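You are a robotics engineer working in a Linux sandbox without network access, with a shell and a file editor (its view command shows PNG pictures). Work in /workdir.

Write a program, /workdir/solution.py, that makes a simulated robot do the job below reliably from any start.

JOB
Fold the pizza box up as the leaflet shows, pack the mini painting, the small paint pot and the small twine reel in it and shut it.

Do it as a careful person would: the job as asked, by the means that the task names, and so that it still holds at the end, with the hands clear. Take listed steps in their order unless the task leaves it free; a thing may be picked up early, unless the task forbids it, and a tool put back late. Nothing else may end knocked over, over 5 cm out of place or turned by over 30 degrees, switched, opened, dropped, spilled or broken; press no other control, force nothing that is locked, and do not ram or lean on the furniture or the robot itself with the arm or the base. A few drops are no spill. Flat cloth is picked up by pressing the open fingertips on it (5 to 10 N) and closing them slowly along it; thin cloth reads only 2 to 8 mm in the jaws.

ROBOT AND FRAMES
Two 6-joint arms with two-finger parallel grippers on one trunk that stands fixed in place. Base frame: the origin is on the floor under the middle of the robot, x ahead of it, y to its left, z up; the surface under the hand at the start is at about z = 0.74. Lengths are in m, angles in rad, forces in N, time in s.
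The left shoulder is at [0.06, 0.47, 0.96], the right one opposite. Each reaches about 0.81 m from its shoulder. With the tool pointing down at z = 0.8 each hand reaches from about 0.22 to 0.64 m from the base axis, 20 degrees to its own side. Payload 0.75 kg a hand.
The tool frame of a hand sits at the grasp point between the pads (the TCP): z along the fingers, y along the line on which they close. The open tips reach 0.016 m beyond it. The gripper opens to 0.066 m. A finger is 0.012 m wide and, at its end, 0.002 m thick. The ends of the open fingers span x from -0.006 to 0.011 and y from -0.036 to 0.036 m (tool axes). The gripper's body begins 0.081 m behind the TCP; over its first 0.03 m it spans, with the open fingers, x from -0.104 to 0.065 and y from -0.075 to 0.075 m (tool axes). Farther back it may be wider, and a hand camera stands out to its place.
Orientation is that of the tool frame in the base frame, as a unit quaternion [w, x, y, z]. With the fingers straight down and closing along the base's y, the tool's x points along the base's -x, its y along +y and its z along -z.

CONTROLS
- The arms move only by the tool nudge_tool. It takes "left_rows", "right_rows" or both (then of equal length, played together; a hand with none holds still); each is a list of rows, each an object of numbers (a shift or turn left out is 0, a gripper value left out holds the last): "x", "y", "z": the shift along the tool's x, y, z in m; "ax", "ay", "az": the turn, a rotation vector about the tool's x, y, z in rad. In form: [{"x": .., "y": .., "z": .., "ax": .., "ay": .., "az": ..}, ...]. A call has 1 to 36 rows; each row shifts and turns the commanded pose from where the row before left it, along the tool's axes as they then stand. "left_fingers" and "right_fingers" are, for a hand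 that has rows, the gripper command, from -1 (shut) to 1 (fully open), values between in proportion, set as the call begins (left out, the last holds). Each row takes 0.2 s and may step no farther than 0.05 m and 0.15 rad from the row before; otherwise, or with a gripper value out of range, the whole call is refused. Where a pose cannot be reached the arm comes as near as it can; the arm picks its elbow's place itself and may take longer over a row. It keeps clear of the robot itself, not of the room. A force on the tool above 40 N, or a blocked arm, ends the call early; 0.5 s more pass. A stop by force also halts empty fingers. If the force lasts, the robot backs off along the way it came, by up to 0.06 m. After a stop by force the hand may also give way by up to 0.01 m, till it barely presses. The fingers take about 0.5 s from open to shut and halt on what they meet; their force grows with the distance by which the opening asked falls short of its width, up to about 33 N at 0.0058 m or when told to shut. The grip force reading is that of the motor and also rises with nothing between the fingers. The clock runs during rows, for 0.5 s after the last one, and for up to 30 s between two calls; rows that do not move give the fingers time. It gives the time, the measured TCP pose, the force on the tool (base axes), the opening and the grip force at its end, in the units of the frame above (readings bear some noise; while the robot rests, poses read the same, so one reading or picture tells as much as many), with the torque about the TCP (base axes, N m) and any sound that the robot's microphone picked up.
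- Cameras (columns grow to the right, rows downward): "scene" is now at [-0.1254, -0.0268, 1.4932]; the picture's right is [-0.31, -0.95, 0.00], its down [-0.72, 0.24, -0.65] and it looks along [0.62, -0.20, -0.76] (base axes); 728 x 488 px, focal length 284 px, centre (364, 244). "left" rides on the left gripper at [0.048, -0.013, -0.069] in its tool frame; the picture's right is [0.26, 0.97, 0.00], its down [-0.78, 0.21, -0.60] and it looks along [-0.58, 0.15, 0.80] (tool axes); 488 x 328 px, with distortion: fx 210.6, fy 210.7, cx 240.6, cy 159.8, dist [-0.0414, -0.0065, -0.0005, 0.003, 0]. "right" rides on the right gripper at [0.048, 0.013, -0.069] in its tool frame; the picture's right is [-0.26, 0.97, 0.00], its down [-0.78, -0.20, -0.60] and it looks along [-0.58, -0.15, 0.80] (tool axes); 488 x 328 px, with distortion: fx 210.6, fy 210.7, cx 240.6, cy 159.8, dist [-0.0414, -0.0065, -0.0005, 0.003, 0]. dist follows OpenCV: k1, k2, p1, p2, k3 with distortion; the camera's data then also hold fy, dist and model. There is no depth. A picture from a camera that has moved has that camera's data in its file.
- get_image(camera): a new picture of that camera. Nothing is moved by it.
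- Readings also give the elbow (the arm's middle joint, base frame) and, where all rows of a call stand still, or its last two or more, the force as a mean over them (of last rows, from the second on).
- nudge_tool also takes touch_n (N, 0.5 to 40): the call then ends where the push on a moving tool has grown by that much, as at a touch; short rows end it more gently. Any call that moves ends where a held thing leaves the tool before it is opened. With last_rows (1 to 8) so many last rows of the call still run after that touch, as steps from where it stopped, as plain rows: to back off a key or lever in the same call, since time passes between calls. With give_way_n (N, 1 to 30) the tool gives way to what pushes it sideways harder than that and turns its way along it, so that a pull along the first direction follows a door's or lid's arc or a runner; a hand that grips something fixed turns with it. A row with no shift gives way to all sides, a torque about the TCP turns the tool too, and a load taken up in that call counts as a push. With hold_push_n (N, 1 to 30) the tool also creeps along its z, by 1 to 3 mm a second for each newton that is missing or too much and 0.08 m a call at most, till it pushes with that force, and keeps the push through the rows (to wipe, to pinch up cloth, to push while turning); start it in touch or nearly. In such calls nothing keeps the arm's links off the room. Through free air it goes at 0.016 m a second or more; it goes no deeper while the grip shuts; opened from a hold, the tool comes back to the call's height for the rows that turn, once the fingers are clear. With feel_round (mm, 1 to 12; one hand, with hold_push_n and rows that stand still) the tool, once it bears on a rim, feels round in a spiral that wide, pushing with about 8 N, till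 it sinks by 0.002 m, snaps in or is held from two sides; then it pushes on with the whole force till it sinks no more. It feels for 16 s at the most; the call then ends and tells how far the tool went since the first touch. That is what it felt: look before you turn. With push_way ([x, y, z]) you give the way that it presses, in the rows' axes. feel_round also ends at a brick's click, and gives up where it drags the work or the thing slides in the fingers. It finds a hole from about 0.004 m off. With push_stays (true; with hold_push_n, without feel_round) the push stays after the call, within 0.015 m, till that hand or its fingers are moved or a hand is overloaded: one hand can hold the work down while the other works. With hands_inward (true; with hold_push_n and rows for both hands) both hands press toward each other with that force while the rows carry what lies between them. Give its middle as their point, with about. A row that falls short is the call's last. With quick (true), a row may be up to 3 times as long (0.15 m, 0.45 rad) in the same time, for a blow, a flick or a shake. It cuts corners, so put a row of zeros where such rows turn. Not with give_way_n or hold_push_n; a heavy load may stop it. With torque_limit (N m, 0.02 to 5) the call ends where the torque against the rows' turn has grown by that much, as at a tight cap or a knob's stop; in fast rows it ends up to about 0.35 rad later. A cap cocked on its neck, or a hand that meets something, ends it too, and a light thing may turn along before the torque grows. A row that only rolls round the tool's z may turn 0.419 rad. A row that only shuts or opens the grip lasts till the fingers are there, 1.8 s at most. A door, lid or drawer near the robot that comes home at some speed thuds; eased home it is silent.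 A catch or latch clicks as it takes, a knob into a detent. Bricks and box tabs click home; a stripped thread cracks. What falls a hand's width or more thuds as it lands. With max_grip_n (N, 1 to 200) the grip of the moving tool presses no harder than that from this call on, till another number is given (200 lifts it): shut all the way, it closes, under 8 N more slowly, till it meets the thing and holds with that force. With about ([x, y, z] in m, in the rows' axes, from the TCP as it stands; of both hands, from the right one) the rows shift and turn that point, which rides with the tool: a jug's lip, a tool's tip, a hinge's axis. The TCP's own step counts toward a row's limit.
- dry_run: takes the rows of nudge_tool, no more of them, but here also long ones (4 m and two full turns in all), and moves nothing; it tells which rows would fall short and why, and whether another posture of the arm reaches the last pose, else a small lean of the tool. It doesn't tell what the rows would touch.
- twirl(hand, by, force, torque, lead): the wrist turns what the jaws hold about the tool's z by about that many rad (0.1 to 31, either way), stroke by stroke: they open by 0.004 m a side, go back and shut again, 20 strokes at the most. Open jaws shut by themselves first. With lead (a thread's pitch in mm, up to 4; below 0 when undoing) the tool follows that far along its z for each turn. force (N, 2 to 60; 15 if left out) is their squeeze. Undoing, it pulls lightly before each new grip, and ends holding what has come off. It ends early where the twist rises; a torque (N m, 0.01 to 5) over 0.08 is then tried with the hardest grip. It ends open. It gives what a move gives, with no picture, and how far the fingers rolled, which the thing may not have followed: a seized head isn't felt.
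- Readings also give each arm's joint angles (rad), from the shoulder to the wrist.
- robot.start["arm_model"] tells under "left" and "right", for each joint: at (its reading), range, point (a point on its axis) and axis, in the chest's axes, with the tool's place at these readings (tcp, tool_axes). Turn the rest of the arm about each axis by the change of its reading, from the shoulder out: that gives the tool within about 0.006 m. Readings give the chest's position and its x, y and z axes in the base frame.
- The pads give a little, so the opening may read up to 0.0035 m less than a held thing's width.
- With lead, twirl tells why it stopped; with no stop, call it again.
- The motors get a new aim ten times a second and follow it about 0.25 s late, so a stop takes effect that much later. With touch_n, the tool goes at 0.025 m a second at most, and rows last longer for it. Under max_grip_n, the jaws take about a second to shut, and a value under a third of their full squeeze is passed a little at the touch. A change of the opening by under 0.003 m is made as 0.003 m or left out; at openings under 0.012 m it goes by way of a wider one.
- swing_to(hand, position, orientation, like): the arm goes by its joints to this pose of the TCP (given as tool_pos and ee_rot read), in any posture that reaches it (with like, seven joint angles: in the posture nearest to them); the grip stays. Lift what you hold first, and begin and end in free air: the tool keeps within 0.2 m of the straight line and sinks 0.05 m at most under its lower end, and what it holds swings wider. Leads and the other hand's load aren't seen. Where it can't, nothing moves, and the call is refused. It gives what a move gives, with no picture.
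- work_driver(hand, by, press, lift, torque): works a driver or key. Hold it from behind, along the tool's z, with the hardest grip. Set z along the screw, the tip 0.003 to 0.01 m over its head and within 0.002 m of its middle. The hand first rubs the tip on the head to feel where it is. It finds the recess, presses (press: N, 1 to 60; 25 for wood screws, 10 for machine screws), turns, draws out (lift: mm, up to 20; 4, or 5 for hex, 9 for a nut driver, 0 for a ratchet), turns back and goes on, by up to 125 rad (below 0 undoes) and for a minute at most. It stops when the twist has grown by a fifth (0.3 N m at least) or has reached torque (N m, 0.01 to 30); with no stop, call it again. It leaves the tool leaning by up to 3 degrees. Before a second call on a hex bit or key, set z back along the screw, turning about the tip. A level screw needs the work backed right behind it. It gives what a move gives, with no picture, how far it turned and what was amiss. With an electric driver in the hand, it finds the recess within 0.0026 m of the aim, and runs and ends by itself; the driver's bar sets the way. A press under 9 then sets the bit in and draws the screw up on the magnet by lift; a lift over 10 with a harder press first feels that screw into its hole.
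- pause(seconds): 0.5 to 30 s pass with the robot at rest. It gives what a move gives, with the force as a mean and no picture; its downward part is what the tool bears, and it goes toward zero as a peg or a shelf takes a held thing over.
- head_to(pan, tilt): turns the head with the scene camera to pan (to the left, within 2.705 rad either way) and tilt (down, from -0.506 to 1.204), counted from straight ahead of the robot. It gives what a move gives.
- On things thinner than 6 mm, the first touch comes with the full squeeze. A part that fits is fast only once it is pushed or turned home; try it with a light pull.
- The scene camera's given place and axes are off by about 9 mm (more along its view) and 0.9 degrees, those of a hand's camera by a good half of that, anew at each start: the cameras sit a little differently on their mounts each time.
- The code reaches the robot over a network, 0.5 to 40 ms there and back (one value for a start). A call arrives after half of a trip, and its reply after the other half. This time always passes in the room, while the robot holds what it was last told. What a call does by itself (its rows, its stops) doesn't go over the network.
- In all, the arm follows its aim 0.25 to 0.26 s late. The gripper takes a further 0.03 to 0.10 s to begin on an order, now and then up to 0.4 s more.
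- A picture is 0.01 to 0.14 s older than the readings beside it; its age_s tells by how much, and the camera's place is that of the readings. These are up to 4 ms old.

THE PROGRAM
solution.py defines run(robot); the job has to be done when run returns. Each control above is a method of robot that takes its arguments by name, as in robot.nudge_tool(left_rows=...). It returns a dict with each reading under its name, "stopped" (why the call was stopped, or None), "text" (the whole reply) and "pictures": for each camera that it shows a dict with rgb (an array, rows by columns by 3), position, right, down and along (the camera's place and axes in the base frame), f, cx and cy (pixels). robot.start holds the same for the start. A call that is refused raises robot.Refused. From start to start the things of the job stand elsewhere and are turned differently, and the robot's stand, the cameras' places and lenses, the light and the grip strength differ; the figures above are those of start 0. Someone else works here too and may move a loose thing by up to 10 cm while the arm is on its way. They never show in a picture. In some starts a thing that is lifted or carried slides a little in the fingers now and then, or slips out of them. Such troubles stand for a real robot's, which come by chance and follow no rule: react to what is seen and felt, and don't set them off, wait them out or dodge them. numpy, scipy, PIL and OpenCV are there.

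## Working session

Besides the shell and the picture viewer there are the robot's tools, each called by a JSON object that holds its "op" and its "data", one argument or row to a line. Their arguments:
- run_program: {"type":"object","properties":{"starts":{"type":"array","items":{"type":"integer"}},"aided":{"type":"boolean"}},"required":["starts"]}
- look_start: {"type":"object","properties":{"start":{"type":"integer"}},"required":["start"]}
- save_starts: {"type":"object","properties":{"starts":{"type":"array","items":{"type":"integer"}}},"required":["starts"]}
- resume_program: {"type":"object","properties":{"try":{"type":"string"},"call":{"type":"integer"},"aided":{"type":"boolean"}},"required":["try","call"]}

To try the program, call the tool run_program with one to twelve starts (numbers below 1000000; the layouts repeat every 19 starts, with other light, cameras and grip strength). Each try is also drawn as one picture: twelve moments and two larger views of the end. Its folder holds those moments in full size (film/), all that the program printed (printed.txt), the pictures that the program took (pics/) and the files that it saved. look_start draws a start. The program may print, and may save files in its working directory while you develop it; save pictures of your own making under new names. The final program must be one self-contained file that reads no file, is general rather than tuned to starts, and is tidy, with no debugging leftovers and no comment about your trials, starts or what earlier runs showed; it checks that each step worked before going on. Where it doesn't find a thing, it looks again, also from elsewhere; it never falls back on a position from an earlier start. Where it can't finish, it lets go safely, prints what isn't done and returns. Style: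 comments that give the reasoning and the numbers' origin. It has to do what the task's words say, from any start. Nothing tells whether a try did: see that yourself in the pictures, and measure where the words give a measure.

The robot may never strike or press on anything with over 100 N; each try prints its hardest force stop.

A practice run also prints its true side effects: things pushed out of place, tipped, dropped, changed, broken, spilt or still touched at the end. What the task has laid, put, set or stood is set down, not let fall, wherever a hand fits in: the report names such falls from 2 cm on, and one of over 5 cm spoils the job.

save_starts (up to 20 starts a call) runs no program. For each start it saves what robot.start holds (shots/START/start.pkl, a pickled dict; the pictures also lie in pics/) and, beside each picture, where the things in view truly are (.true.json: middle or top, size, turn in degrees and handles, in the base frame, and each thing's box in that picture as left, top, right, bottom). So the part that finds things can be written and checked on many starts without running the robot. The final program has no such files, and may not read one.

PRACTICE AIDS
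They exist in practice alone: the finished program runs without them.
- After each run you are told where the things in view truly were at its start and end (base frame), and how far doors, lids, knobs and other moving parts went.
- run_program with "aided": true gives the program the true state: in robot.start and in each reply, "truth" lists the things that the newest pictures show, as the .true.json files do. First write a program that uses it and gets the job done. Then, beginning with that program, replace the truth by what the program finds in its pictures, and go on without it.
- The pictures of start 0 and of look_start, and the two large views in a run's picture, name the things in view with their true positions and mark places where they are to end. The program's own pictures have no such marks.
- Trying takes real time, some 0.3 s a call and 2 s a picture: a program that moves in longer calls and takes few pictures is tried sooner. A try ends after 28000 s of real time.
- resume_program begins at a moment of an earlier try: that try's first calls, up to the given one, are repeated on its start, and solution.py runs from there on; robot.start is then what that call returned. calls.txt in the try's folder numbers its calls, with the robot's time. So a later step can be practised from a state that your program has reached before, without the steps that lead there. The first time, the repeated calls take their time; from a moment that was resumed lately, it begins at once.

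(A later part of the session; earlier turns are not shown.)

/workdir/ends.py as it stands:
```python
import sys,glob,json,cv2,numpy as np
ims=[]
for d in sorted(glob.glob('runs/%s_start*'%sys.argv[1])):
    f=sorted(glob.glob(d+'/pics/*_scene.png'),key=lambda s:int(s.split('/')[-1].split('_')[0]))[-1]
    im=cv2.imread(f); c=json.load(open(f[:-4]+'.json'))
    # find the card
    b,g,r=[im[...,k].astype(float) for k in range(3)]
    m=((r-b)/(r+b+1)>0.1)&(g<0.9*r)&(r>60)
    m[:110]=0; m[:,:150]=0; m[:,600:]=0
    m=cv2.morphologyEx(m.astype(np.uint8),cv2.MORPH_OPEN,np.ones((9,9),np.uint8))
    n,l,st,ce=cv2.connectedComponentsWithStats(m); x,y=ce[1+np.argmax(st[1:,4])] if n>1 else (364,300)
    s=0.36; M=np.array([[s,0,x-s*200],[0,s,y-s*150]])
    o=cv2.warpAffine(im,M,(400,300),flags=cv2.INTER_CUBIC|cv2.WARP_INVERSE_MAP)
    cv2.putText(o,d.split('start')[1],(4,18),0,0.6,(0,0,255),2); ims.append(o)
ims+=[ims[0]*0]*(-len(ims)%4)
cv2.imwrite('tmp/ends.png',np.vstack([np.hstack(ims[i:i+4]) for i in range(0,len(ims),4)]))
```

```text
truly, at the start (base frame, m): pizza box middle [0.372, -0.217, 0.741], turned -175.0 degrees; mini painting middle [0.451, 0.087, 0.752], turned -99.0 degrees; pizza box inside top [0.373, -0.219, 0.743], turned -175.0 degrees; small paint pot middle [0.362, 0.102, 0.754], turned -99.0 degrees; small twine reel middle [0.285, 0.115, 0.754], turned -99.0 degrees; pizza box front wall middle [0.361, -0.097, 0.741], turned to -0.0 degrees (shut 90.0, open 0.0); kit tray middle [0.372, 0.1, 0.745], turned -99.0 degrees; pizza box right side middle [0.257, -0.228, 0.741], turned to 0.0 degrees (shut 90.0, open 0.0); pizza box left side middle [0.488, -0.207, 0.741], turned to 0.0 degrees (shut 90.0, open 0.0); pizza box wall top middle [0.359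, -0.07, 0.741], turned to -0.0 degrees (shut 90.0, open 0.0); pizza box back wall middle [0.384, -0.338, 0.741], turned to -0.0 degrees (shut 90.0, open 0.0); pizza box inner wall middle [0.356, -0.043, 0.741], turned to 0.0 degrees (shut 90.0, open 0.0); pizza box right front ear middle [0.246, -0.106, 0.741], turned to -0.0 degrees (shut 90.0, open 0.0); pizza box left front ear middle [0.476, -0.085, 0.741], turned to -0.0 degrees (shut 90.0, open 0.0); pizza box right back ear middle [0.269, -0.348, 0.741], turned to 0.0 degrees (shut 90.0, open 0.0); pizza box left back ear middle [0.499, -0.326, 0.741], turned to 0.0 degrees (shut 90.0, open 0.0)
truly, at the end (base frame, m): pizza box middle [0.304, -0.194, 0.741], turned 173.0 degrees; mini painting middle [0.268, -0.224, 0.751], turned 172.0 degrees; pizza box inside top [0.303, -0.195, 0.743], turned 173.0 degrees; small paint pot middle [0.336, -0.223, 0.753], turned -1.0 degrees; small twine reel middle [0.318, -0.15, 0.753], turned 89.0 degrees; pizza box back wall middle [0.292, -0.29, 0.766], turned to 88.3 degrees (shut 90.0, open 0.0); pizza box left back ear middle [0.357, -0.293, 0.766], turned to 90.7 degrees (shut 90.0, open 0.0); pizza box right back ear middle [0.228, -0.278, 0.766], turned to 89.9 degrees (shut 90.0, open 0.0); yellow t-shirt middle [0.515, 0.355, 0.762], its own corners (two of the hem, then the upper outer ends) [[0.565, 0.379, 0.743], [0.511, 0.35, 0.742], [0.482, 0.417, 0.741], [0.559, 0.24, 0.741]], the middle of its top edge [0.47, 0.32, 0.742], 22% lying open; pizza box lid middle [0.303, -0.2, 0.786], turned to 93.8 degrees (shut 90.0, open 0.0); pizza box left lid wing middle [0.389, -0.208, 0.767], turned to 92.2 degrees (shut 90.0, open 0.0); pizza box left side middle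 [0.395, -0.204, 0.766], turned to 89.5 degrees (shut 90.0, open 0.0)
truly, parts that move: pizza box front wall turns from 90 (shut) to 0 (open) degrees: -0 at the start, -0 to 91.2 on the way, 89.4 at the end; pizza box right side turns from 90 (shut) to 0 (open) degrees: 0 at the start, 0 to 144.4 on the way, 89.5 at the end; pizza box left side turns from 90 (shut) to 0 (open) degrees: 0 at the start, 0 to 147.4 on the way, 89.5 at the end; pizza box wall top turns from 90 (shut) to 0 (open) degrees: -0 at the start, -0.2 to 97.6 on the way, 82.7 at the end; pizza box back wall turns from 90 (shut) to 0 (open) degrees: -0 at the start, -0.5 to 90.6 on the way, 88.3 at the end; pizza box inner wall turns from 90 (shut) to 0 (open) degrees: 0 at the start, 0 to 109 on the way, 96.4 at the end; pizza box right front ear turns from 90 (shut) to 0 (open) degrees: -0 at the start, -22.3 to 166.7 on the way, 89.6 at the end; pizza box left front ear turns from 90 (shut) to 0 (open) degrees: -0 at the start, -25.8 to 167.7 on the way, 89.6 at the end
Done after 78 s: finding the blank
Done after 176 s: the far side wall
Done after 337 s: the near side wall
Done after 396 s: the near back ear
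Done after 461 s: the far back ear
Done after 500 s: the far front ear
Done after 558 s: the near front ear
Done after 612 s: the front wall
Done after 684 s: the inner wall
Done after 826 s: the far wing
Done after 962 s: the near wing
Done after 1046 s: the flap
Done after 1131 s: the back wall
Done after 1268 s: the packing
Done after 1355 s: shutting the lid
The box is folded, packed and shut.

start 1162: the program ran to its end; ended at 1392 s after 980 calls; force stops 6, the hardest at 46 N; side effects: none; picture: runs/152_start1162/film.png
truly, at the start (base frame, m): pizza box middle [0.418, -0.153, 0.741], turned -171.0 degrees; mini painting middle [0.332, 0.159, 0.752], turned 97.0 degrees; pizza box inside top [0.418, -0.154, 0.743], turned -171.0 degrees; small paint pot middle [0.421, 0.169, 0.754], turned 97.0 degrees; small twine reel middle [0.499, 0.178, 0.754], turned 97.0 degrees; pizza box right front ear middle [0.285, -0.05, 0.741], turned to -0.0 degrees (shut 90.0, open 0.0); pizza box right side middle [0.304, -0.171, 0.741], turned to 0.0 degrees (shut 90.0, open 0.0); pizza box front wall middle [0.399, -0.033, 0.741], turned to -0.0 degrees (shut 90.0, open 0.0); pizza box wall top middle [0.395, -0.006, 0.741], turned to -0.0 degrees (shut 90.0, open 0.0); pizza box inner wall middle [0.391, 0.02, 0.741], turned to 0.0 degrees (shut 90.0, open 0.0); kit tray middle [0.411, 0.168, 0.745], turned 97.0 degrees; pizza box left front ear middle [0.513, -0.014, 0.741], turned to -0.0 degrees (shut 90.0, open 0.0); pizza box left side middle [0.532, -0.135, 0.741], turned to 0.0 degrees (shut 90.0, open 0.0); pizza box right back ear middle [0.322, -0.289, 0.741], turned to 0.0 degrees (shut 90.0, open 0.0); pizza box back wall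 middle [0.437, -0.272, 0.741], turned to -0.0 degrees (shut 90.0, open 0.0); pizza box left back ear middle [0.551, -0.254, 0.741], turned to 0.0 degrees (shut 90.0, open 0.0)
truly, at the end (base frame, m): pizza box middle [0.348, -0.152, 0.741], turned 178.0 degrees; mini painting middle [0.316, -0.186, 0.751], turned 179.0 degrees; pizza box inside top [0.348, -0.153, 0.743], turned 178.0 degrees; small paint pot middle [0.382, -0.178, 0.753], turned 35.0 degrees; small twine reel middle [0.361, -0.108, 0.753], turned 81.0 degrees; yellow t-shirt middle [0.565, 0.405, 0.762], its own corners (two of the hem, then the upper outer ends) [[0.616, 0.428, 0.743], [0.561, 0.399, 0.742], [0.533, 0.467, 0.741], [0.609, 0.29, 0.741]], the middle of its top edge [0.52, 0.37, 0.742], 22% lying open; pizza box back wall middle [0.346, -0.249, 0.766], turned to 87.5 degrees (shut 90.0, open 0.0); pizza box right back ear middle [0.281, -0.243, 0.766], turned to 89.5 degrees (shut 90.0, open 0.0); pizza box left back ear middle [0.41, -0.247, 0.766], turned to 89.7 degrees (shut 90.0, open 0.0)
truly, parts that move: pizza box right front ear turns from 90 (shut) to 0 (open) degrees: -0 at the start, -28 to 167.2 on the way, 89.6 at the end; pizza box right side turns from 90 (shut) to 0 (open) degrees: 0 at the start, 0 to 146.4 on the way, 89.6 at the end; pizza box front wall turns from 90 (shut) to 0 (open) degrees: -0 at the start, -0.9 to 92.5 on the way, 89.5 at the end; pizza box wall top turns from 90 (shut) to 0 (open) degrees: -0 at the start, -0.2 to 97.2 on the way, 81.7 at the end; pizza box inner wall turns from 90 (shut) to 0 (open) degrees: 0 at the start, 0 to 109.3 on the way, 97.5 at the end; pizza box left front ear turns from 90 (shut) to 0 (open) degrees: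 -0 at the start, -25.4 to 168.5 on the way, 89.6 at the end; pizza box left side turns from 90 (shut) to 0 (open) degrees: 0 at the start, 0 to 147.3 on the way, 89.6 at the end; pizza box right back ear turns from 90 (shut) to 0 (open) degrees: 0 at the start, -28 to 172 on the way, 89.5 at the end
Done after 84 s: finding the blank
Done after 221 s: the far side wall
Done after 421 s: the near side wall
Done after 480 s: the near back ear
Done after 514 s: the far back ear
Done after 574 s: the far front ear
Done after 632 s: the near front ear
Done after 682 s: the front wall
Done after 800 s: the inner wall
Done after 920 s: the far wing
Done after 1037 s: the near wing
Done after 1099 s: the flap
Done after 1192 s: the back wall
Done after 1301 s: the packing
Done after 1392 s: shutting the lid
The box is folded, packed and shut.

start 1196: the program ran to its end; ended at 1293 s after 904 calls; force stops 7, the hardest at 41 N; side effects: none; picture: runs/152_start1196/film.png
truly, at the start (base frame, m): pizza box middle [0.5, -0.242, 0.741], turned 178.0 degrees; mini painting middle [0.53, 0.095, 0.752], turned -110.0 degrees; pizza box inside top [0.5, -0.244, 0.743], turned 178.0 degrees; small paint pot middle [0.445, 0.125, 0.754], turned -110.0 degrees; small twine reel middle [0.372, 0.152, 0.754], turned -110.0 degrees; pizza box right side middle [0.384, -0.237, 0.741], turned to 0.0 degrees (shut 90.0, open 0.0); pizza box right front ear middle [0.39, -0.115, 0.741], turned to -0.0 degrees (shut 90.0, open 0.0); pizza box front wall middle [0.505, -0.121, 0.741], turned to -0.0 degrees (shut 90.0, open 0.0); pizza box wall top middle [0.506, -0.094, 0.741], turned to -0.0 degrees (shut 90.0, open 0.0); pizza box right back ear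 middle [0.38, -0.357, 0.741], turned to 0.0 degrees (shut 90.0, open 0.0); pizza box inner wall middle [0.507, -0.067, 0.741], turned to 0.0 degrees (shut 90.0, open 0.0); pizza box back wall middle [0.495, -0.363, 0.741], turned to -0.0 degrees (shut 90.0, open 0.0); kit tray middle [0.454, 0.122, 0.745], turned -110.0 degrees; pizza box left side middle [0.615, -0.247, 0.741], turned to 0.0 degrees (shut 90.0, open 0.0); pizza box left front ear middle [0.62, -0.124, 0.741], turned to -0.0 degrees (shut 90.0, open 0.0); pizza box right lid wing middle [0.384, -0.477, 0.741], turned to 0.0 degrees (shut 90.0, open 0.0)
truly, at the end (base frame, m): pizza box middle [0.339, -0.145, 0.741], turned 179.0 degrees; mini painting middle [0.31, -0.175, 0.751], turned 178.0 degrees; pizza box inside top [0.339, -0.147, 0.743], turned 179.0 degrees; small paint pot middle [0.372, -0.171, 0.753], turned 9.0 degrees; small twine reel middle [0.347, -0.097, 0.753], turned 145.0 degrees; pizza box right back ear middle [0.273, -0.237, 0.766], turned to 89.5 degrees (shut 90.0, open 0.0); pizza box back wall middle [0.337, -0.242, 0.766], turned to 87.5 degrees (shut 90.0, open 0.0); pizza box left back ear middle [0.402, -0.239, 0.765], turned to 89.4 degrees (shut 90.0, open 0.0)
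truly, parts that move: pizza box right side turns from 90 (shut) to 0 (open) degrees: 0 at the start, 0 to 145.6 on the way, 89.6 at the end; pizza box right front ear turns from 90 (shut) to 0 (open) degrees: -0 at the start, -24.6 to 166.8 on the way, 89.6 at the end; pizza box front wall turns from 90 (shut) to 0 (open) degrees: -0 at the start, -0.7 to 92 on the way, 89.5 at the end; pizza box wall top turns from 90 (shut) to 0 (open) degrees: -0 at the start, -0.2 to 97.6 on the way, 84.2 at the end; pizza box right back ear turns from 90 (shut) to 0 (open) degrees: 0 at the start, -24.6 to 172 on the way, 89.5 at the end; pizza box inner wall turns from 90 (shut) to 0 (open) degrees: 0 at the start, -0.1 to 108.9 on the way, 96 at the end; pizza box back wall turns from 90 (shut) to 0 (open) degrees: -0 at the start, -0.5 to 90.6 on the way, 87.5 at the end; pizza box left side turns from 90 (shut) to 0 (open) degrees: 0 at the start, 0 to 154.1 on the way, 90.2 at the end
Done after 76 s: finding the blank
Done after 190 s: the far side wall
Done after 324 s: the near side wall
Done after 384 s: the near back ear
Done after 450 s: the far back ear
Done after 510 s: the far front ear
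Done after 567 s: the near front ear
Done after 595 s: the front wall
Done after 664 s: the inner wall
Done after 782 s: the far wing
Done after 935 s: the near wing
Done after 996 s: the flap
Done after 1089 s: the back wall
Done after 1202 s: the packing
Done after 1293 s: shutting the lid
The box is folded, packed and shut.
```

```bash
cd /workdir && python3 ends.py 152; cat src/g_pack.py
```

```text
# ---------------------------------------------------------------- packing

def edge_directions(rgb):
    """Twice the direction across the edge at each pixel, as a complex number.

    Its length is 1 on a clear edge, and a half where the brightness changes by 2 % a pixel."""
    level = cv2.GaussianBlur(np.log(rgb + 0.05), (0, 0), 0.8)
    slope = np.nan_to_num(np.gradient(level, axis=0) + 1j * np.gradient(level, axis=1))
    return (slope ** 2).mean(-1) / ((np.abs(slope) ** 2).mean(-1) + 0.02 ** 2)


class Thing:
    """Something to pack. Seen from above it is a rectangle of `half` its length and width, or a disc of `radius`.

    looks(rgb) gives where its colour shows, and a measure that is higher on it than round it by 1 or
    more; with `sides` that goes for its side faces too. spot is its place in the box (mm)."""

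    def __init__(self, name, height, spot, looks, sides=True, half=(0.0, 0.0), radius=0.0):
        self.name, self.height, self.spot, self.looks, self.sides = name, height, spot, looks, sides
        self.half, self.radius = np.array(half), radius
        self.across = 2 * (half[1] + radius)
        self.ways = np.radians(np.arange(0, 360, 15 if radius else 180))    # the turns at which it can be held
        if radius:
            self.normals = circle(1.0)
            self.outline = self.normals * radius
        else:
            self.normals = np.repeat([[1, 0], [0, 1], [-1, 0], [0, -1]], 8, axis=0)
            along = np.tile(np.linspace(-0.8, 0.8, 8), 4)[:, None]
            self.outline = (self.normals + along * self.normals[:, ::-1]) * half
        self.place = None       # x, y and turn
        self.fallen = False     # it was lifted and has not been set down on its spot
        self.askew = False      # it was last seen not lying flat
        self.tumbled = False    # a disc that has fallen: it may stand on its rim, and yet look flat

    def find(self, shot, camera, near, reach, others=()):
        """Slides its outline over a top view within `reach` m of `near`. Tells whether it was found.

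        It is not looked for on the `others`: the flower on the painting is as white as the pot."""
        cell, top = 0.002 if shot.name == "scene" else 0.001, TABLE + CARD + self.height
        n, pad = int(reach / cell), int(0.1 / cell)
        steps = np.arange(-n - pad, n + pad + 1) * cell
        rgb = level_view(shot.rgb, camera, near[0] + steps, near[1] + steps, top)
        (coloured, view), edges = self.looks(rgb), edge_directions(rgb)
        foot = camera.on_level(camera.project(np.r_[near[:2], TABLE + CARD]), top)[0, :2] - near[:2]
        foot = np.clip(foot, -0.035, 0.035) * self.sides
        turns = np.radians([0] if self.radius else range(0, 180, 4))
        scores = np.zeros((len(turns), 2 * n + 1, 2 * n + 1), np.float32)

        def slid(image, point):
            i, j = np.round(point / cell).astype(int) + pad
            return image[i:, j:][:2 * n + 1, :2 * n + 1]

        # A sheen can take a thing's colour away, but not its edges: both count.
        for score, turn in zip(scores, rot_z(turns)[:, :2, :2]):
            for point, normal in zip(self.outline @ turn.T, self.normals @ turn.T):
                inner, outer = (slid(view, point + foot * (normal @ foot > 0) + k * cell * normal) for k in (-2, 2))
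                along = (slid(edges, point) * complex(*normal).conjugate() ** 2).real
                score += (0.3 * np.nan_to_num(np.clip(inner - outer, -1, 1)) + 0.7 * along) / len(self.outline)
        likely = cv2.blur(coloured.astype(np.float32), (int(0.036 / cell),) * 2)[pad:-pad, pad:-pad] > 0.03
        places = np.dstack(np.meshgrid(*(near[:2, None] + steps[pad:-pad]), TABLE, indexing="ij"))
        for other in others:
            likely &= other.room_at(places) > 0.005
        scores *= likely
        self.askew = scores.max() < 0.5 and self.fallen and shot.name == "scene"
        if self.askew:      # it then has another outline, but is still a patch of its colour with none round it
            view, size = np.nan_to_num(view), np.linalg.norm(self.half) + self.radius
            inner, outer = ([slid(view, point) for point in circle(radius)] for radius in (0.35 * size, size + 0.016))
            away = np.linalg.norm(local(places, near), axis=-1)     # of two such patches the nearer is taken
            scores = (np.minimum(np.mean(inner, 0) - np.max(outer, 0), 1) - away)[None] * likely
            self.tumbled = bool(self.radius)
        if scores.max() < 0.5:      # the things score 0.6 and more, what else is on the table about 0.3
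            return False
        # The best fit is a plateau some cells wide: take its middle.
        best = np.argwhere(scores > scores.max() - 0.05)
        best = best[np.abs(best - np.unravel_index(scores.argmax(), scores.shape))[:, 1:].max(1) < 6]
        turn = np.angle(np.exp(2j * turns[best[:, 0]]).sum()) / 2
        middle = np.r_[near[:2] + (best[:, 1:].mean(0) - n) * cell, top]
        if self.askew and not self.radius:      # the middle of a painting that leans on a wall is some 4 cm up
            middle = camera.on_level(camera.project(middle), TABLE + 0.04)[0]
        self.place = np.r_[middle[:2], turn]
        return True

    def room_at(self, points):
        aside = np.linalg.norm(np.maximum(np.abs(local(points, self.place)) - self.half, 0), axis=-1) - self.radius
        return np.maximum(aside, points[..., 2] - TABLE - CARD - self.height)

    def lies_in(self, box):
        """Whether it is in the box with room for the wings at its sides and the flap at its front."""
        u, v = local(self.outline @ rot_z(self.place[2])[:2, :2].T + self.place[:2], box.place).T / MM
        return np.abs(u).max() < 76 and -86 < v.min() and v.max() < 72


def dark_blue(rgb):
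    """Half of the painting is blue; the rest is as grey as the tray, but less than half as light."""
    tint = tint_of(rgb)
    return tint < -0.16, np.clip(8 * (0.45 - rgb[..., 0]), 0, 1.3) * (tint < 0.03) + np.clip(-5 * tint, -0.7, 1.3)


def white(rgb):
    """The pot's top is whiter than whatever it stands on, if only by a tenth on the table."""
    return (rgb[..., 2] > 0.8) & (tint_of(rgb) < CARD_TINT), 14 * np.maximum(rgb[..., 2], 0.55)


def orange(rgb):
    redder = tint_of(rgb[..., [0, 2, 1]])       # than green: the reel 0.35, card 0.06
    return redder > 0.2, np.clip(8 * redder, 0, 2.4)


def things_to_pack():
    """The spots leave room for the fingers between the things, and for wings and flap round them."""
    return [Thing("mini painting", 0.017, (-30, -38), dark_blue, half=(0.035, 0.025)),
            Thing("small paint pot", 0.021, (39, -27), white, sides=False, radius=0.0225),
            Thing("small twine reel", 0.020, (10, 43), orange, radius=0.022)]


GRIP = TIP - [0, 0, 0.006]      # the point between the pads that is brought to a thing's middle
GRIP_HEIGHT = 14                # mm over the table: the fingertips then clear the tray's floor by 4 mm
LEANS = np.radians(np.arange(0, 41, 8))


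def holding(turn, lean):
    """A tool whose fingers point down and `lean` toward `turn`, closing on a level line."""
    return rot_z(turn) @ rot_y(-lean) @ DOWN


class Job(Folder):
    """Adds the packing, by the left hand, to the folding."""

    def __init__(self, robot):
        super().__init__(robot)
        self.things = things_to_pack()

    def locate(self, thing):
        """Finds a thing with the scene camera, and failing that with the hand's from round where it was."""
        near = self.room.tray if thing.place is None else thing.place
        found = self.things[:self.things.index(thing)]
        for reach in (0.15, 0.4):
            if thing.find(*self.from_above(), near, reach, found):
                return
            for arm in self.arms.values():
                self.park(arm)
        arm = self.left
        for middle, step in itertools.product((near, self.box.place), np.r_[[[0, 0]], circle(0.07)[::8]]):
            at = np.r_[middle[:2] + step, TABLE + 0.15]
            R = holding(np.arctan2(*(at - arm.shoulder)[1::-1]), 0.5)
            q = arm.inverse(at, R)
            if arm.ease(q) > 0 and self.clearance(arm, [q])[0] > 0.02:
                self.travel(arm, q, OPEN)
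                if self.find_from_hand(thing, at, 0.12, found):
                    return
        raise Stuck("the %s is not found" % thing.name)

    def find_from_hand(self, thing, near, reach, others=()):
        shot = self.shot("left")
        return thing.find(shot, self.left.camera(shot.joints + self.left.offsets), near, reach, others)

    def room_to_hold(self, thing, place, turns):
        """The room that the hand has when it holds a thing at a place, for each of the turns and LEANS."""
        arm, R = self.left, holding(turns[:, None], LEANS)
        p = np.r_[place[:2], TABLE + GRIP_HEIGHT * MM] - R @ GRIP
        q = arm.inverse(p, R)
        hull = arm.hull(q, OPEN)
        uv, z = local(hull, self.box.place), hull[..., 2] - TABLE
        inside = np.abs(local(place, self.box.place)).max() < 0.09
        walls = np.maximum(0.088 - np.abs(uv).max(-1) if inside else np.abs(uv).max(-1) - 0.098, z - 0.052)
        lid = 0.8 * (uv[..., 1] + 0.1 + 0.7 * z)        # it rises behind the box at some 50 degrees
        rooms = [walls, lid, self.room.room_at(hull, tray=False)]
        rooms += [other.room_at(hull) for other in self.things if other is not thing]
        ease = np.minimum(arm.ease(q), arm.ease(arm.inverse(p + UP * (HOVER - GRIP_HEIGHT) * MM, R)))
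        return np.minimum(np.min(rooms, axis=(0, -1)), ease * EASE_AS_LENGTH)

    def plan_holds(self, thing):
        """The hand's orientation for taking a thing and its Pose for setting it down.

        Where it can, the hand leans the same for both, so that the thing comes down level."""
        ways, spot = thing.ways, self.box.origin + self.box.R @ np.r_[thing.spot, 0] * MM
        take = self.room_to_hold(thing, thing.place, thing.place[2] + ways)
        put = self.room_to_hold(thing, spot, self.box.place[2] + np.pi / 2 + ways)
        a, b = take.max(0)[:, None], put.max(0)[None]
        merit = np.minimum(np.minimum(a, b), 0.015) + 0.02 * (a + b) - 0.03 * np.abs(LEANS[:, None] - LEANS)
        i, j = np.unravel_index(merit.argmax(), merit.shape)
        return (holding(thing.place[2] + ways[take[:, i].argmax()], LEANS[i]),
                Pose((*thing.spot, GRIP_HEIGHT - 1), holding(np.pi / 2 + ways[put[:, j].argmax()], LEANS[j]), GRIP))

    def hemmed_in(self, thing, missed):
        """Whether a thing leans on a wall, or lies so that the jaws would land on one or take it along.

        A thing by the box that the last grasp has `missed` counts too: the same grasp would miss again."""
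        if thing.askew and not thing.radius:
            return True
        by_box = np.abs(local(thing.place, self.box.place)).max() < 0.145       # the walls, and half the open hand
        return by_box and (missed or self.room_to_hold(thing, thing.place, thing.place[2] + thing.ways).max() < 0)

    def draw_free(self, thing):
        """Draws a thing away from the nearest walls by a finger's room, with the shut fingertips on its top.

        They press lightly, so that the thing slides and not the box."""
        arm, at = self.left, np.r_[local(thing.place, self.box.place), 0] / MM
        away = unit(at) * np.sign(np.abs(at).max() - 90)    # the walls stand 90 mm from the middle
        turn = np.arctan2(*(thing.place - arm.shoulder)[1::-1]) - self.box.place[2]
        poses = [Pose(at + 6 * away + UP * (CARD + thing.height) / MM, holding(turn, lean)) for lean in LEANS]
        pose = max(poses, key=lambda pose: min(arm.ease(arm.inverse(*pose.tool(self.box.place))), 0.25))
        self.approach(arm, pose, 0.0)
        with contextlib.suppress(Stopped):      # a thing that leans is met sooner
            self.follow(arm, [pose.at_height(pose.at[2] + 8)], step=0.008, touch_n=12)
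        met, pull = pose.at_height(self.where(arm)[2] - 8), 1.5 * away - 4 * UP
        self.push(arm, [met.but(force=-UP * f) for f in (1.5, 3, 4)])
        self.push(arm, blended([met.but(force=pull), pose.but(pose.at + 22 * away, pull)], 0.005))

    def holds(self, thing):
        return (thing.height if thing.tumbled else thing.across) - 0.007 < self.left.width < thing.across + 0.007

    def take(self, thing, R):
        """Looks from just over the thing, since it may have been moved, and lifts it if it is still there."""
        arm = self.left

        def over(z, back=0.0):
            """Drawn `back` along the fingers, the hand has the thing in its camera's view."""
            return np.r_[thing.place[:2], TABLE + z * MM] - R @ (GRIP + [0, 0, back / -R[2, 2]]), R

        turn = thing.place[2]
        self.travel(arm, arm.reach(*over(HOVER)), OPEN)
        for z, back in ((GRIP_HEIGHT + 15, 0.05), (GRIP_HEIGHT + 10, 0.025)):
            self.move(arm, [over(z, back)] * 2)
            seen = self.find_from_hand(thing, thing.place, 0.025)
            if not (seen or thing.tumbled) or abs(wrap(2 * (thing.place[2] - turn))) > 0.5:
                return
        self.move(arm, [over(GRIP_HEIGHT, 0.025)] + [over(GRIP_HEIGHT)] * 2, step=0.007)
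        self.grip(arm, 0.0, max_grip_n=16)
        self.grip(arm, 0.0)
        if self.holds(thing):
            self.carrying, thing.fallen = True, True    # till it has been set down
            self.move(arm, [over(HOVER)])

    def set_down(self, thing, pose):
        arm = self.left
        self.approach(arm, pose, None)
        self.follow(arm, [pose.at_height(pose.at[2] + 8)], step=0.008)
        # It may have slid in the fingers: go on a little, with a light push.
        self.push(arm, [pose.but(force=-UP * 1.5)] + [pose.but(pose.at - 3 * UP, -UP * 3)] * 2)
        thing.fallen = not self.holds(thing)
        thing.place = np.r_[(self.box.origin + self.box.R @ pose.at * MM)[:2], 0]

    def lay_flat(self, thing, lean):
        """Stands a tumbled disc in the empty front of the box with its axis along u, and pushes it over.

        The opening tells whether the jaws hold its faces. The fingertips sweep halfway between its
        heights on the rim and flat (48 and 24 mm), so they pass over it if it already lies flat."""
        arm, (u, v) = self.left, (-15, 38)
        by_faces = arm.width < thing.across - 0.01
        self.set_down(thing, Pose((u, v, GRIP_HEIGHT - 1), holding(-np.pi / 2 * by_faces, lean), GRIP))
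        self.let_go(thing)
        thing.fallen = True     # it is not on its spot yet
        sweep = [Pose((u + along, v, 36), holding(-np.pi / 2, LEANS[2])) for along in (-30, 15)]
        self.approach(arm, sweep[0], 0.0)
        self.follow(arm, sweep, step=0.006)
        thing.tumbled = False

    def let_go(self, thing):
        """Opens a little and lifts the hand; a thing that is still in the air is lowered first."""
        arm = self.left
        if self.carrying and thing.radius and not self.holds(thing):
            thing.tumbled = True
        self.carrying = False
        if thing.fallen and self.holds(thing):
            p, R = arm.pose()
            with contextlib.suppress(Stopped):
                self.move(arm, [(np.r_[p[:2], TABLE + GRIP_HEIGHT * MM + (R @ -GRIP)[2]], R)], step=0.005, touch_n=15)
        if thing.fallen:
            thing.place = np.r_[arm.pose()[0][:2], 0]
        width = min(OPEN, max(arm.width, thing.across) + 0.014)
        with contextlib.suppress(Stopped):
            self.grip(arm, width, max_grip_n=200)
        self.withdraw(arm, width)

    def pack(self):
        """Puts the things in, in the order named, till one look shows all of them in the box."""
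        spots = [Pose((*thing.spot, GRIP_HEIGHT), holding(np.radians(-75), LEANS[2 + (thing.spot[1] < 0)]), GRIP)
                 for thing in self.things]
        missed = False
        for _ in range(16):
            for arm in self.arms.values():
                self.park(arm)
            self.look()
            for thing in self.things:
                self.locate(thing)
            left_over = [thing for thing in self.things if thing.fallen or not thing.lies_in(self.box)]
            if not left_over:
                return
            if self.make_room([[(self.left, spots)]]):
                continue
            thing = left_over[0]
            (R, pose), hemmed = self.plan_holds(thing), self.hemmed_in(thing, missed)
            try:
                with contextlib.suppress(Stopped):
                    if hemmed:
                        self.draw_free(thing)
                    else:
                        self.take(thing, R)
                missed = thing.fallen and not (hemmed or self.carrying)
                for _ in range(3):      # a stop on the way does no harm as long as it is still in the jaws
                    if self.carrying and thing.fallen and self.holds(thing):
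                        with contextlib.suppress(Stopped):
                            if thing.tumbled:
                                self.lay_flat(thing, np.arccos(-R[2, 2]))
                            else:
                                self.set_down(thing, pose)
            finally:
                self.let_go(thing)
        raise Stuck("the %s is not in the box" % left_over[0].name)

    def steps(self):
        """The leaflet's steps, with the packing before its last."""
        return [("finding the blank", self.survey),
                # A side wall that leans out lifts its ears, and these then stand in the way of the roll.
                ("the far side wall", lambda: self.fold_up("far side", 83)),
                ("the near side wall", lambda: self.fold_up("near side", 83)),
                ("the near back ear", lambda: self.fold_ear("near", "back")),
                ("the far back ear", lambda: self.fold_ear("far", "back")),
                ("the far front ear", lambda: self.fold_ear("far", "front")),
                ("the near front ear", lambda: self.fold_ear("near", "front")),
                ("the front wall", self.raise_front),
                ("the inner wall", self.roll_front),
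                # The wings have to stand upright to go in. The flap has to stay well short of that, to hold the lid.
                ("the far wing", lambda: self.fold_up("far wing", 85)),
                ("the near wing", lambda: self.fold_up("near wing", 85)),
                ("the flap", lambda: self.fold_up("flap", 44, 125)),
                ("the back wall", self.raise_back),
                ("the packing", self.pack),
                ("shutting the lid", self.shut_lid)]

    def stand_clear(self):
        self.pinned = None
        for arm in self.arms.values():
            with contextlib.suppress(Stuck, Stopped, self.robot.Refused):
                if arm.pose()[0][2] < TABLE + HOVER * MM:
                    self.withdraw(arm, max(arm.width, 0.04))
                if self.room:
                    self.park(arm)

    def work(self, steps):
        """Does the steps in their order, each with three tries. Returns the names of those not done."""
        for k, (name, step) in enumerate(steps):
            for attempt in range(3):
                try:
                    if attempt and self.scene_error is not None:
                        self.look()
                    step()
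                    print("Done after %.0f s: %s" % (self.time, name))
                    break
                except (Stuck, Stopped, self.robot.Refused) as trouble:
                    print("Trouble with %s: %s" % (name, trouble))
                    self.stand_clear()
            else:
                return [name for name, _ in steps[k:]]
        self.stand_clear()
        return []


def run(robot):
    job = Job(robot)
    undone = job.work(job.steps())
    print("Not done: " + ", ".join(undone) if undone else "The box is folded, packed and shut.")
```

View /workdir/tmp/ends.png

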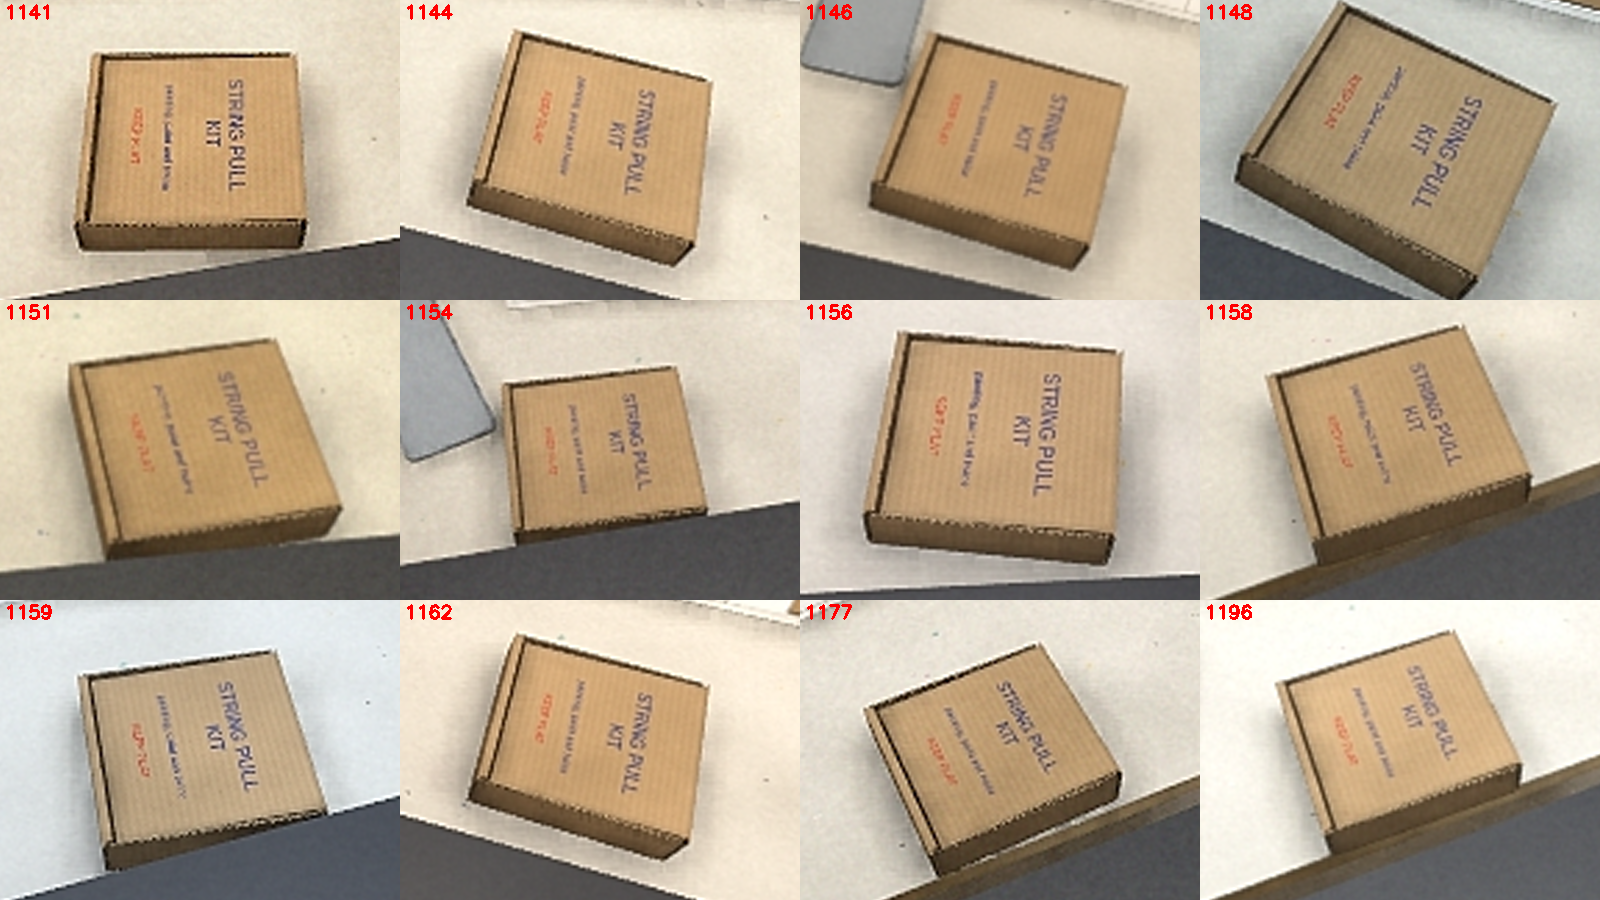

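{"op": "run_program", "data": {
  "starts": [1161,1164,1166,1168,1169,1171,1172,1174,1176,314159,271828,602214]
}}

```text
start 1161: the program ran to its end; ended at 1263 s after 911 calls; force stops 5, the hardest at 41 N; side effects: none; picture: runs/153_start1161/film.png
truly, at the start (base frame, m): pizza box middle [0.33, -0.053, 0.741], turned 157.0 degrees; mini painting middle [0.394, 0.238, 0.752], turned 107.0 degrees; pizza box inside top [0.33, -0.054, 0.743], turned 157.0 degrees; small paint pot middle [0.481, 0.264, 0.754], turned 107.0 degrees; small twine reel middle [0.555, 0.286, 0.754], turned 107.0 degrees; pizza box right side middle [0.223, -0.009, 0.741], turned to 0.0 degrees (shut 90.0, open 0.0); pizza box back wall middle [0.284, -0.164, 0.741], turned to -0.0 degrees (shut 90.0, open 0.0); pizza box front wall middle [0.377, 0.059, 0.741], turned to -0.0 degrees (shut 90.0, open 0.0); pizza box right back ear middle [0.177, -0.12, 0.741], turned to 0.0 degrees (shut 90.0, open 0.0); pizza box right front ear middle [0.27, 0.104, 0.741], turned to -0.0 degrees (shut 90.0, open 0.0); pizza box left side middle [0.437, -0.097, 0.741], turned to 0.0 degrees (shut 90.0, open 0.0); pizza box wall top middle [0.387, 0.084, 0.741], turned to -0.0 degrees (shut 90.0, open 0.0); pizza box inner wall middle [0.397, 0.109, 0.741], turned to 0.0 degrees (shut 90.0, open 0.0); kit tray middle [0.471, 0.261, 0.745], turned 107.0 degrees; pizza box left back ear middle [0.391, -0.208, 0.741], turned to 0.0 degrees (shut 90.0, open 0.0); pizza box left front ear middle [0.484, 0.016, 0.741], turned to -0.0 degrees (shut 90.0, open 0.0)
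truly, at the end (base frame, m): pizza box middle [0.349, -0.092, 0.741], turned -178.0 degrees; mini painting middle [0.321, -0.127, 0.751], turned 179.0 degrees; pizza box inside top [0.349, -0.094, 0.743], turned -178.0 degrees; small paint pot middle [0.39, -0.117, 0.753], turned 46.0 degrees; small twine reel middle [0.356, -0.051, 0.753], turned 3.0 degrees; yellow t-shirt middle [0.515, 0.505, 0.762], its own corners (two of the hem, then the upper outer ends) [[0.566, 0.528, 0.743], [0.511, 0.499, 0.742], [0.483, 0.567, 0.741], [0.559, 0.39, 0.741]], the middle of its top edge [0.47, 0.47, 0.742], 22% lying open; kit tray middle [0.471, 0.261, 0.745], turned 107.0 degrees; pizza box right back ear middle [0.287, -0.187, 0.766], turned to 90.5 degrees (shut 90.0, open 0.0); pizza box back wall middle [0.351, -0.19, 0.766], turned to 87.5 degrees (shut 90.0, open 0.0)
truly, parts that move: pizza box right side turns from 90 (shut) to 0 (open) degrees: 0 at the start, 0 to 145.2 on the way, 89.5 at the end; pizza box back wall turns from 90 (shut) to 0 (open) degrees: -0 at the start, -0.4 to 90.6 on the way, 87.5 at the end; pizza box front wall turns from 90 (shut) to 0 (open) degrees: -0 at the start, -0.3 to 91.2 on the way, 89.4 at the end; pizza box right back ear turns from 90 (shut) to 0 (open) degrees: 0 at the start, -24.5 to 172 on the way, 90.5 at the end; pizza box right front ear turns from 90 (shut) to 0 (open) degrees: -0 at the start, -24.5 to 165.1 on the way, 89.6 at the end; pizza box left side turns from 90 (shut) to 0 (open) degrees: 0 at the start, 0 to 150.1 on the way, 89.5 at the end; pizza box wall top turns from 90 (shut) to 0 (open) degrees: -0 at the start, -0.2 to 96.9 on the way, 83.2 at the end; pizza box inner wall turns from 90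 (shut) to 0 (open) degrees: 0 at the start, 0 to 109.3 on the way, 95.9 at the end
Done after 84 s: finding the blank
Done after 180 s: the far side wall
Done after 376 s: the near side wall
Done after 430 s: the near back ear
Done after 465 s: the far back ear
Done after 523 s: the far front ear
Done after 580 s: the near front ear
Done after 608 s: the front wall
Done after 674 s: the inner wall
Done after 790 s: the far wing
Done after 902 s: the near wing
Done after 968 s: the flap
Done after 1059 s: the back wall
Done after 1178 s: the packing
Done after 1263 s: shutting the lid
The box is folded, packed and shut.

start 1164: the program ran to its end; ended at 1407 s after 1019 calls; force stops 4, the hardest at 40 N; side effects: none; picture: runs/153_start1164/film.png
truly, at the start (base frame, m): pizza box middle [0.293, -0.194, 0.741], turned 177.0 degrees; mini painting middle [0.38, 0.159, 0.752], turned 73.0 degrees; pizza box inside top [0.293, -0.196, 0.743], turned 177.0 degrees; small paint pot middle [0.466, 0.133, 0.754], turned 73.0 degrees; small twine reel middle [0.541, 0.111, 0.754], turned 73.0 degrees; pizza box left side middle [0.409, -0.2, 0.741], turned to 0.0 degrees (shut 90.0, open 0.0); kit tray middle [0.457, 0.136, 0.745], turned 73.0 degrees; box leaflet middle [0.58, -0.266, 0.873], turned -94.0 degrees; pizza box left front ear middle [0.415, -0.078, 0.741], turned to -0.0 degrees (shut 90.0, open 0.0); pizza box left back ear middle [0.403, -0.32, 0.741], turned to 0.0 degrees (shut 90.0, open 0.0); pizza box front wall middle [0.299, -0.074, 0.741], turned to -0.0 degrees (shut 90.0, open 0.0); pizza box back wall middle [0.287, -0.315, 0.741], turned to -0.0 degrees (shut 90.0, open 0.0); pizza box wall top middle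 [0.3, -0.046, 0.741], turned to -0.0 degrees (shut 90.0, open 0.0); pizza box inner wall middle [0.302, -0.02, 0.741], turned to 0.0 degrees (shut 90.0, open 0.0); yellow t-shirt middle [0.465, 0.405, 0.762], its own corners (two of the hem, then the upper outer ends) [[0.515, 0.429, 0.743], [0.461, 0.399, 0.742], [0.432, 0.467, 0.741], [0.509, 0.29, 0.741]], the middle of its top edge [0.419, 0.37, 0.742], 22% lying open; pizza box left lid wing middle [0.387, -0.439, 0.741], turned to 0.0 degrees (shut 90.0, open 0.0)
truly, at the end (base frame, m): pizza box middle [0.306, -0.068, 0.741], turned -172.0 degrees; mini painting middle [0.282, -0.105, 0.751], turned 7.0 degrees; pizza box inside top [0.306, -0.069, 0.743], turned -172.0 degrees; small paint pot middle [0.347, -0.089, 0.753], turned 125.0 degrees; small twine reel middle [0.309, -0.02, 0.753], turned 33.0 degrees; yellow t-shirt middle [0.465, 0.405, 0.762], its own corners (two of the hem, then the upper outer ends) [[0.515, 0.429, 0.743], [0.461, 0.399, 0.742], [0.432, 0.467, 0.741], [0.509, 0.29, 0.741]], the middle of its top edge [0.419, 0.37, 0.742], 22% lying open
truly, parts that move: pizza box left side turns from 90 (shut) to 0 (open) degrees: 0 at the start, 0 to 148.5 on the way, 89.5 at the end; pizza box left front ear turns from 90 (shut) to 0 (open) degrees: -0 at the start, -27.9 to 166.5 on the way, 89.6 at the end; pizza box left back ear turns from 90 (shut) to 0 (open) degrees: 0 at the start, -28.1 to 172 on the way, 89.4 at the end; pizza box front wall turns from 90 (shut) to 0 (open) degrees: -0 at the start, -0.1 to 91.7 on the way, 89.5 at the end; pizza box back wall turns from 90 (shut) to 0 (open) degrees: -0 at the start, -0.5 to 90.5 on the way, 88 at the end; pizza box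 wall top turns from 90 (shut) to 0 (open) degrees: -0 at the start, -0.2 to 97.2 on the way, 81.4 at the end; pizza box inner wall turns from 90 (shut) to 0 (open) degrees: 0 at the start, 0 to 108 on the way, 97.6 at the end; pizza box left lid wing turns from 90 (shut) to 0 (open) degrees: 0 at the start, 0 to 161.2 on the way, 91 at the end
Done after 80 s: finding the blank
Done after 237 s: the far side wall
Done after 430 s: the near side wall
Done after 484 s: the near back ear
Done after 539 s: the far back ear
Done after 597 s: the far front ear
Done after 661 s: the near front ear
Done after 718 s: the front wall
Done after 781 s: the inner wall
Done after 892 s: the far wing
Done after 1048 s: the near wing
Done after 1135 s: the flap
Done after 1199 s: the back wall
Done after 1304 s: the packing
Done after 1395 s: shutting the lid
The box is folded, packed and shut.

start 1166: the program ran to its end; ended at 1307 s after 922 calls; force stops 6, the hardest at 40 N; side effects: none; picture: runs/153_start1166/film.png
truly, at the start (base frame, m): pizza box middle [0.327, -0.165, 0.741], turned 173.0 degrees; mini painting middle [0.442, 0.169, 0.752], turned -75.0 degrees; pizza box inside top [0.327, -0.167, 0.743], turned 173.0 degrees; small paint pot middle [0.355, 0.145, 0.754], turned -75.0 degrees; small twine reel middle [0.28, 0.125, 0.754], turned -75.0 degrees; pizza box front wall middle [0.342, -0.046, 0.741], turned to -0.0 degrees (shut 90.0, open 0.0); pizza box wall top middle [0.346, -0.018, 0.741], turned to -0.0 degrees (shut 90.0, open 0.0); pizza box inner wall middle [0.349, 0.008, 0.741], turned to 0.0 degrees (shut 90.0, open 0.0); pizza box left front ear middle [0.457, -0.058, 0.741], turned to -0.0 degrees (shut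 90.0, open 0.0); pizza box right front ear middle [0.228, -0.03, 0.741], turned to -0.0 degrees (shut 90.0, open 0.0); pizza box left side middle [0.442, -0.18, 0.741], turned to 0.0 degrees (shut 90.0, open 0.0); pizza box right side middle [0.212, -0.151, 0.741], turned to 0.0 degrees (shut 90.0, open 0.0); kit tray middle [0.365, 0.148, 0.745], turned -75.0 degrees; pizza box back wall middle [0.312, -0.285, 0.741], turned to -0.0 degrees (shut 90.0, open 0.0); pizza box left back ear middle [0.427, -0.299, 0.741], turned to 0.0 degrees (shut 90.0, open 0.0); pizza box right back ear middle [0.198, -0.27, 0.741], turned to 0.0 degrees (shut 90.0, open 0.0)
truly, at the end (base frame, m): pizza box middle [0.314, -0.165, 0.741], turned 170.0 degrees; mini painting middle [0.273, -0.195, 0.751], turned 170.0 degrees; pizza box inside top [0.313, -0.167, 0.743], turned 170.0 degrees; small paint pot middle [0.345, -0.195, 0.753], turned 21.0 degrees; small twine reel middle [0.329, -0.117, 0.753], turned -39.0 degrees; yellow t-shirt middle [0.515, 0.405, 0.762], its own corners (two of the hem, then the upper outer ends) [[0.565, 0.429, 0.743], [0.511, 0.4, 0.742], [0.482, 0.467, 0.741], [0.559, 0.29, 0.741]], the middle of its top edge [0.469, 0.37, 0.742], 22% lying open; pizza box back wall middle [0.296, -0.261, 0.766], turned to 87.5 degrees (shut 90.0, open 0.0); pizza box left back ear middle [0.361, -0.269, 0.766], turned to 89.5 degrees (shut 90.0, open 0.0); pizza box right back ear middle [0.233, -0.245, 0.766], turned to 89.7 degrees (shut 90.0, open 0.0); pizza box lid middle [0.313, -0.172, 0.786], turned to 94.5 degrees (shut 90.0, open 0.0)
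truly, parts that move: pizza box front wall turns from 90 (shut) to 0 (open) degrees: -0 at the start, -0 to 90.9 on the way, 89.5 at the end; pizza box wall top turns from 90 (shut) to 0 (open) degrees: -0 at the start, -0.2 to 97.2 on the way, 82 at the end; pizza box inner wall turns from 90 (shut) to 0 (open) degrees: 0 at the start, 0 to 109.3 on the way, 97.1 at the end; pizza box left front ear turns from 90 (shut) to 0 (open) degrees: -0 at the start, -31 to 165.2 on the way, 89.6 at the end; pizza box right front ear turns from 90 (shut) to 0 (open) degrees: -0 at the start, -22.3 to 167.4 on the way, 89.6 at the end; pizza box left side turns from 90 (shut) to 0 (open) degrees: 0 at the start, 0 to 149.3 on the way, 89.6 at the end; pizza box right side turns from 90 (shut) to 0 (open) degrees: 0 at the start, 0 to 144.6 on the way, 89.6 at the end; pizza box back wall turns from 90 (shut) to 0 (open) degrees: -0 at the start, -0.4 to 90.6 on the way, 87.5 at the end
Done after 96 s: finding the blank
Done after 218 s: the far side wall
Done after 338 s: the near side wall
Done after 396 s: the near back ear
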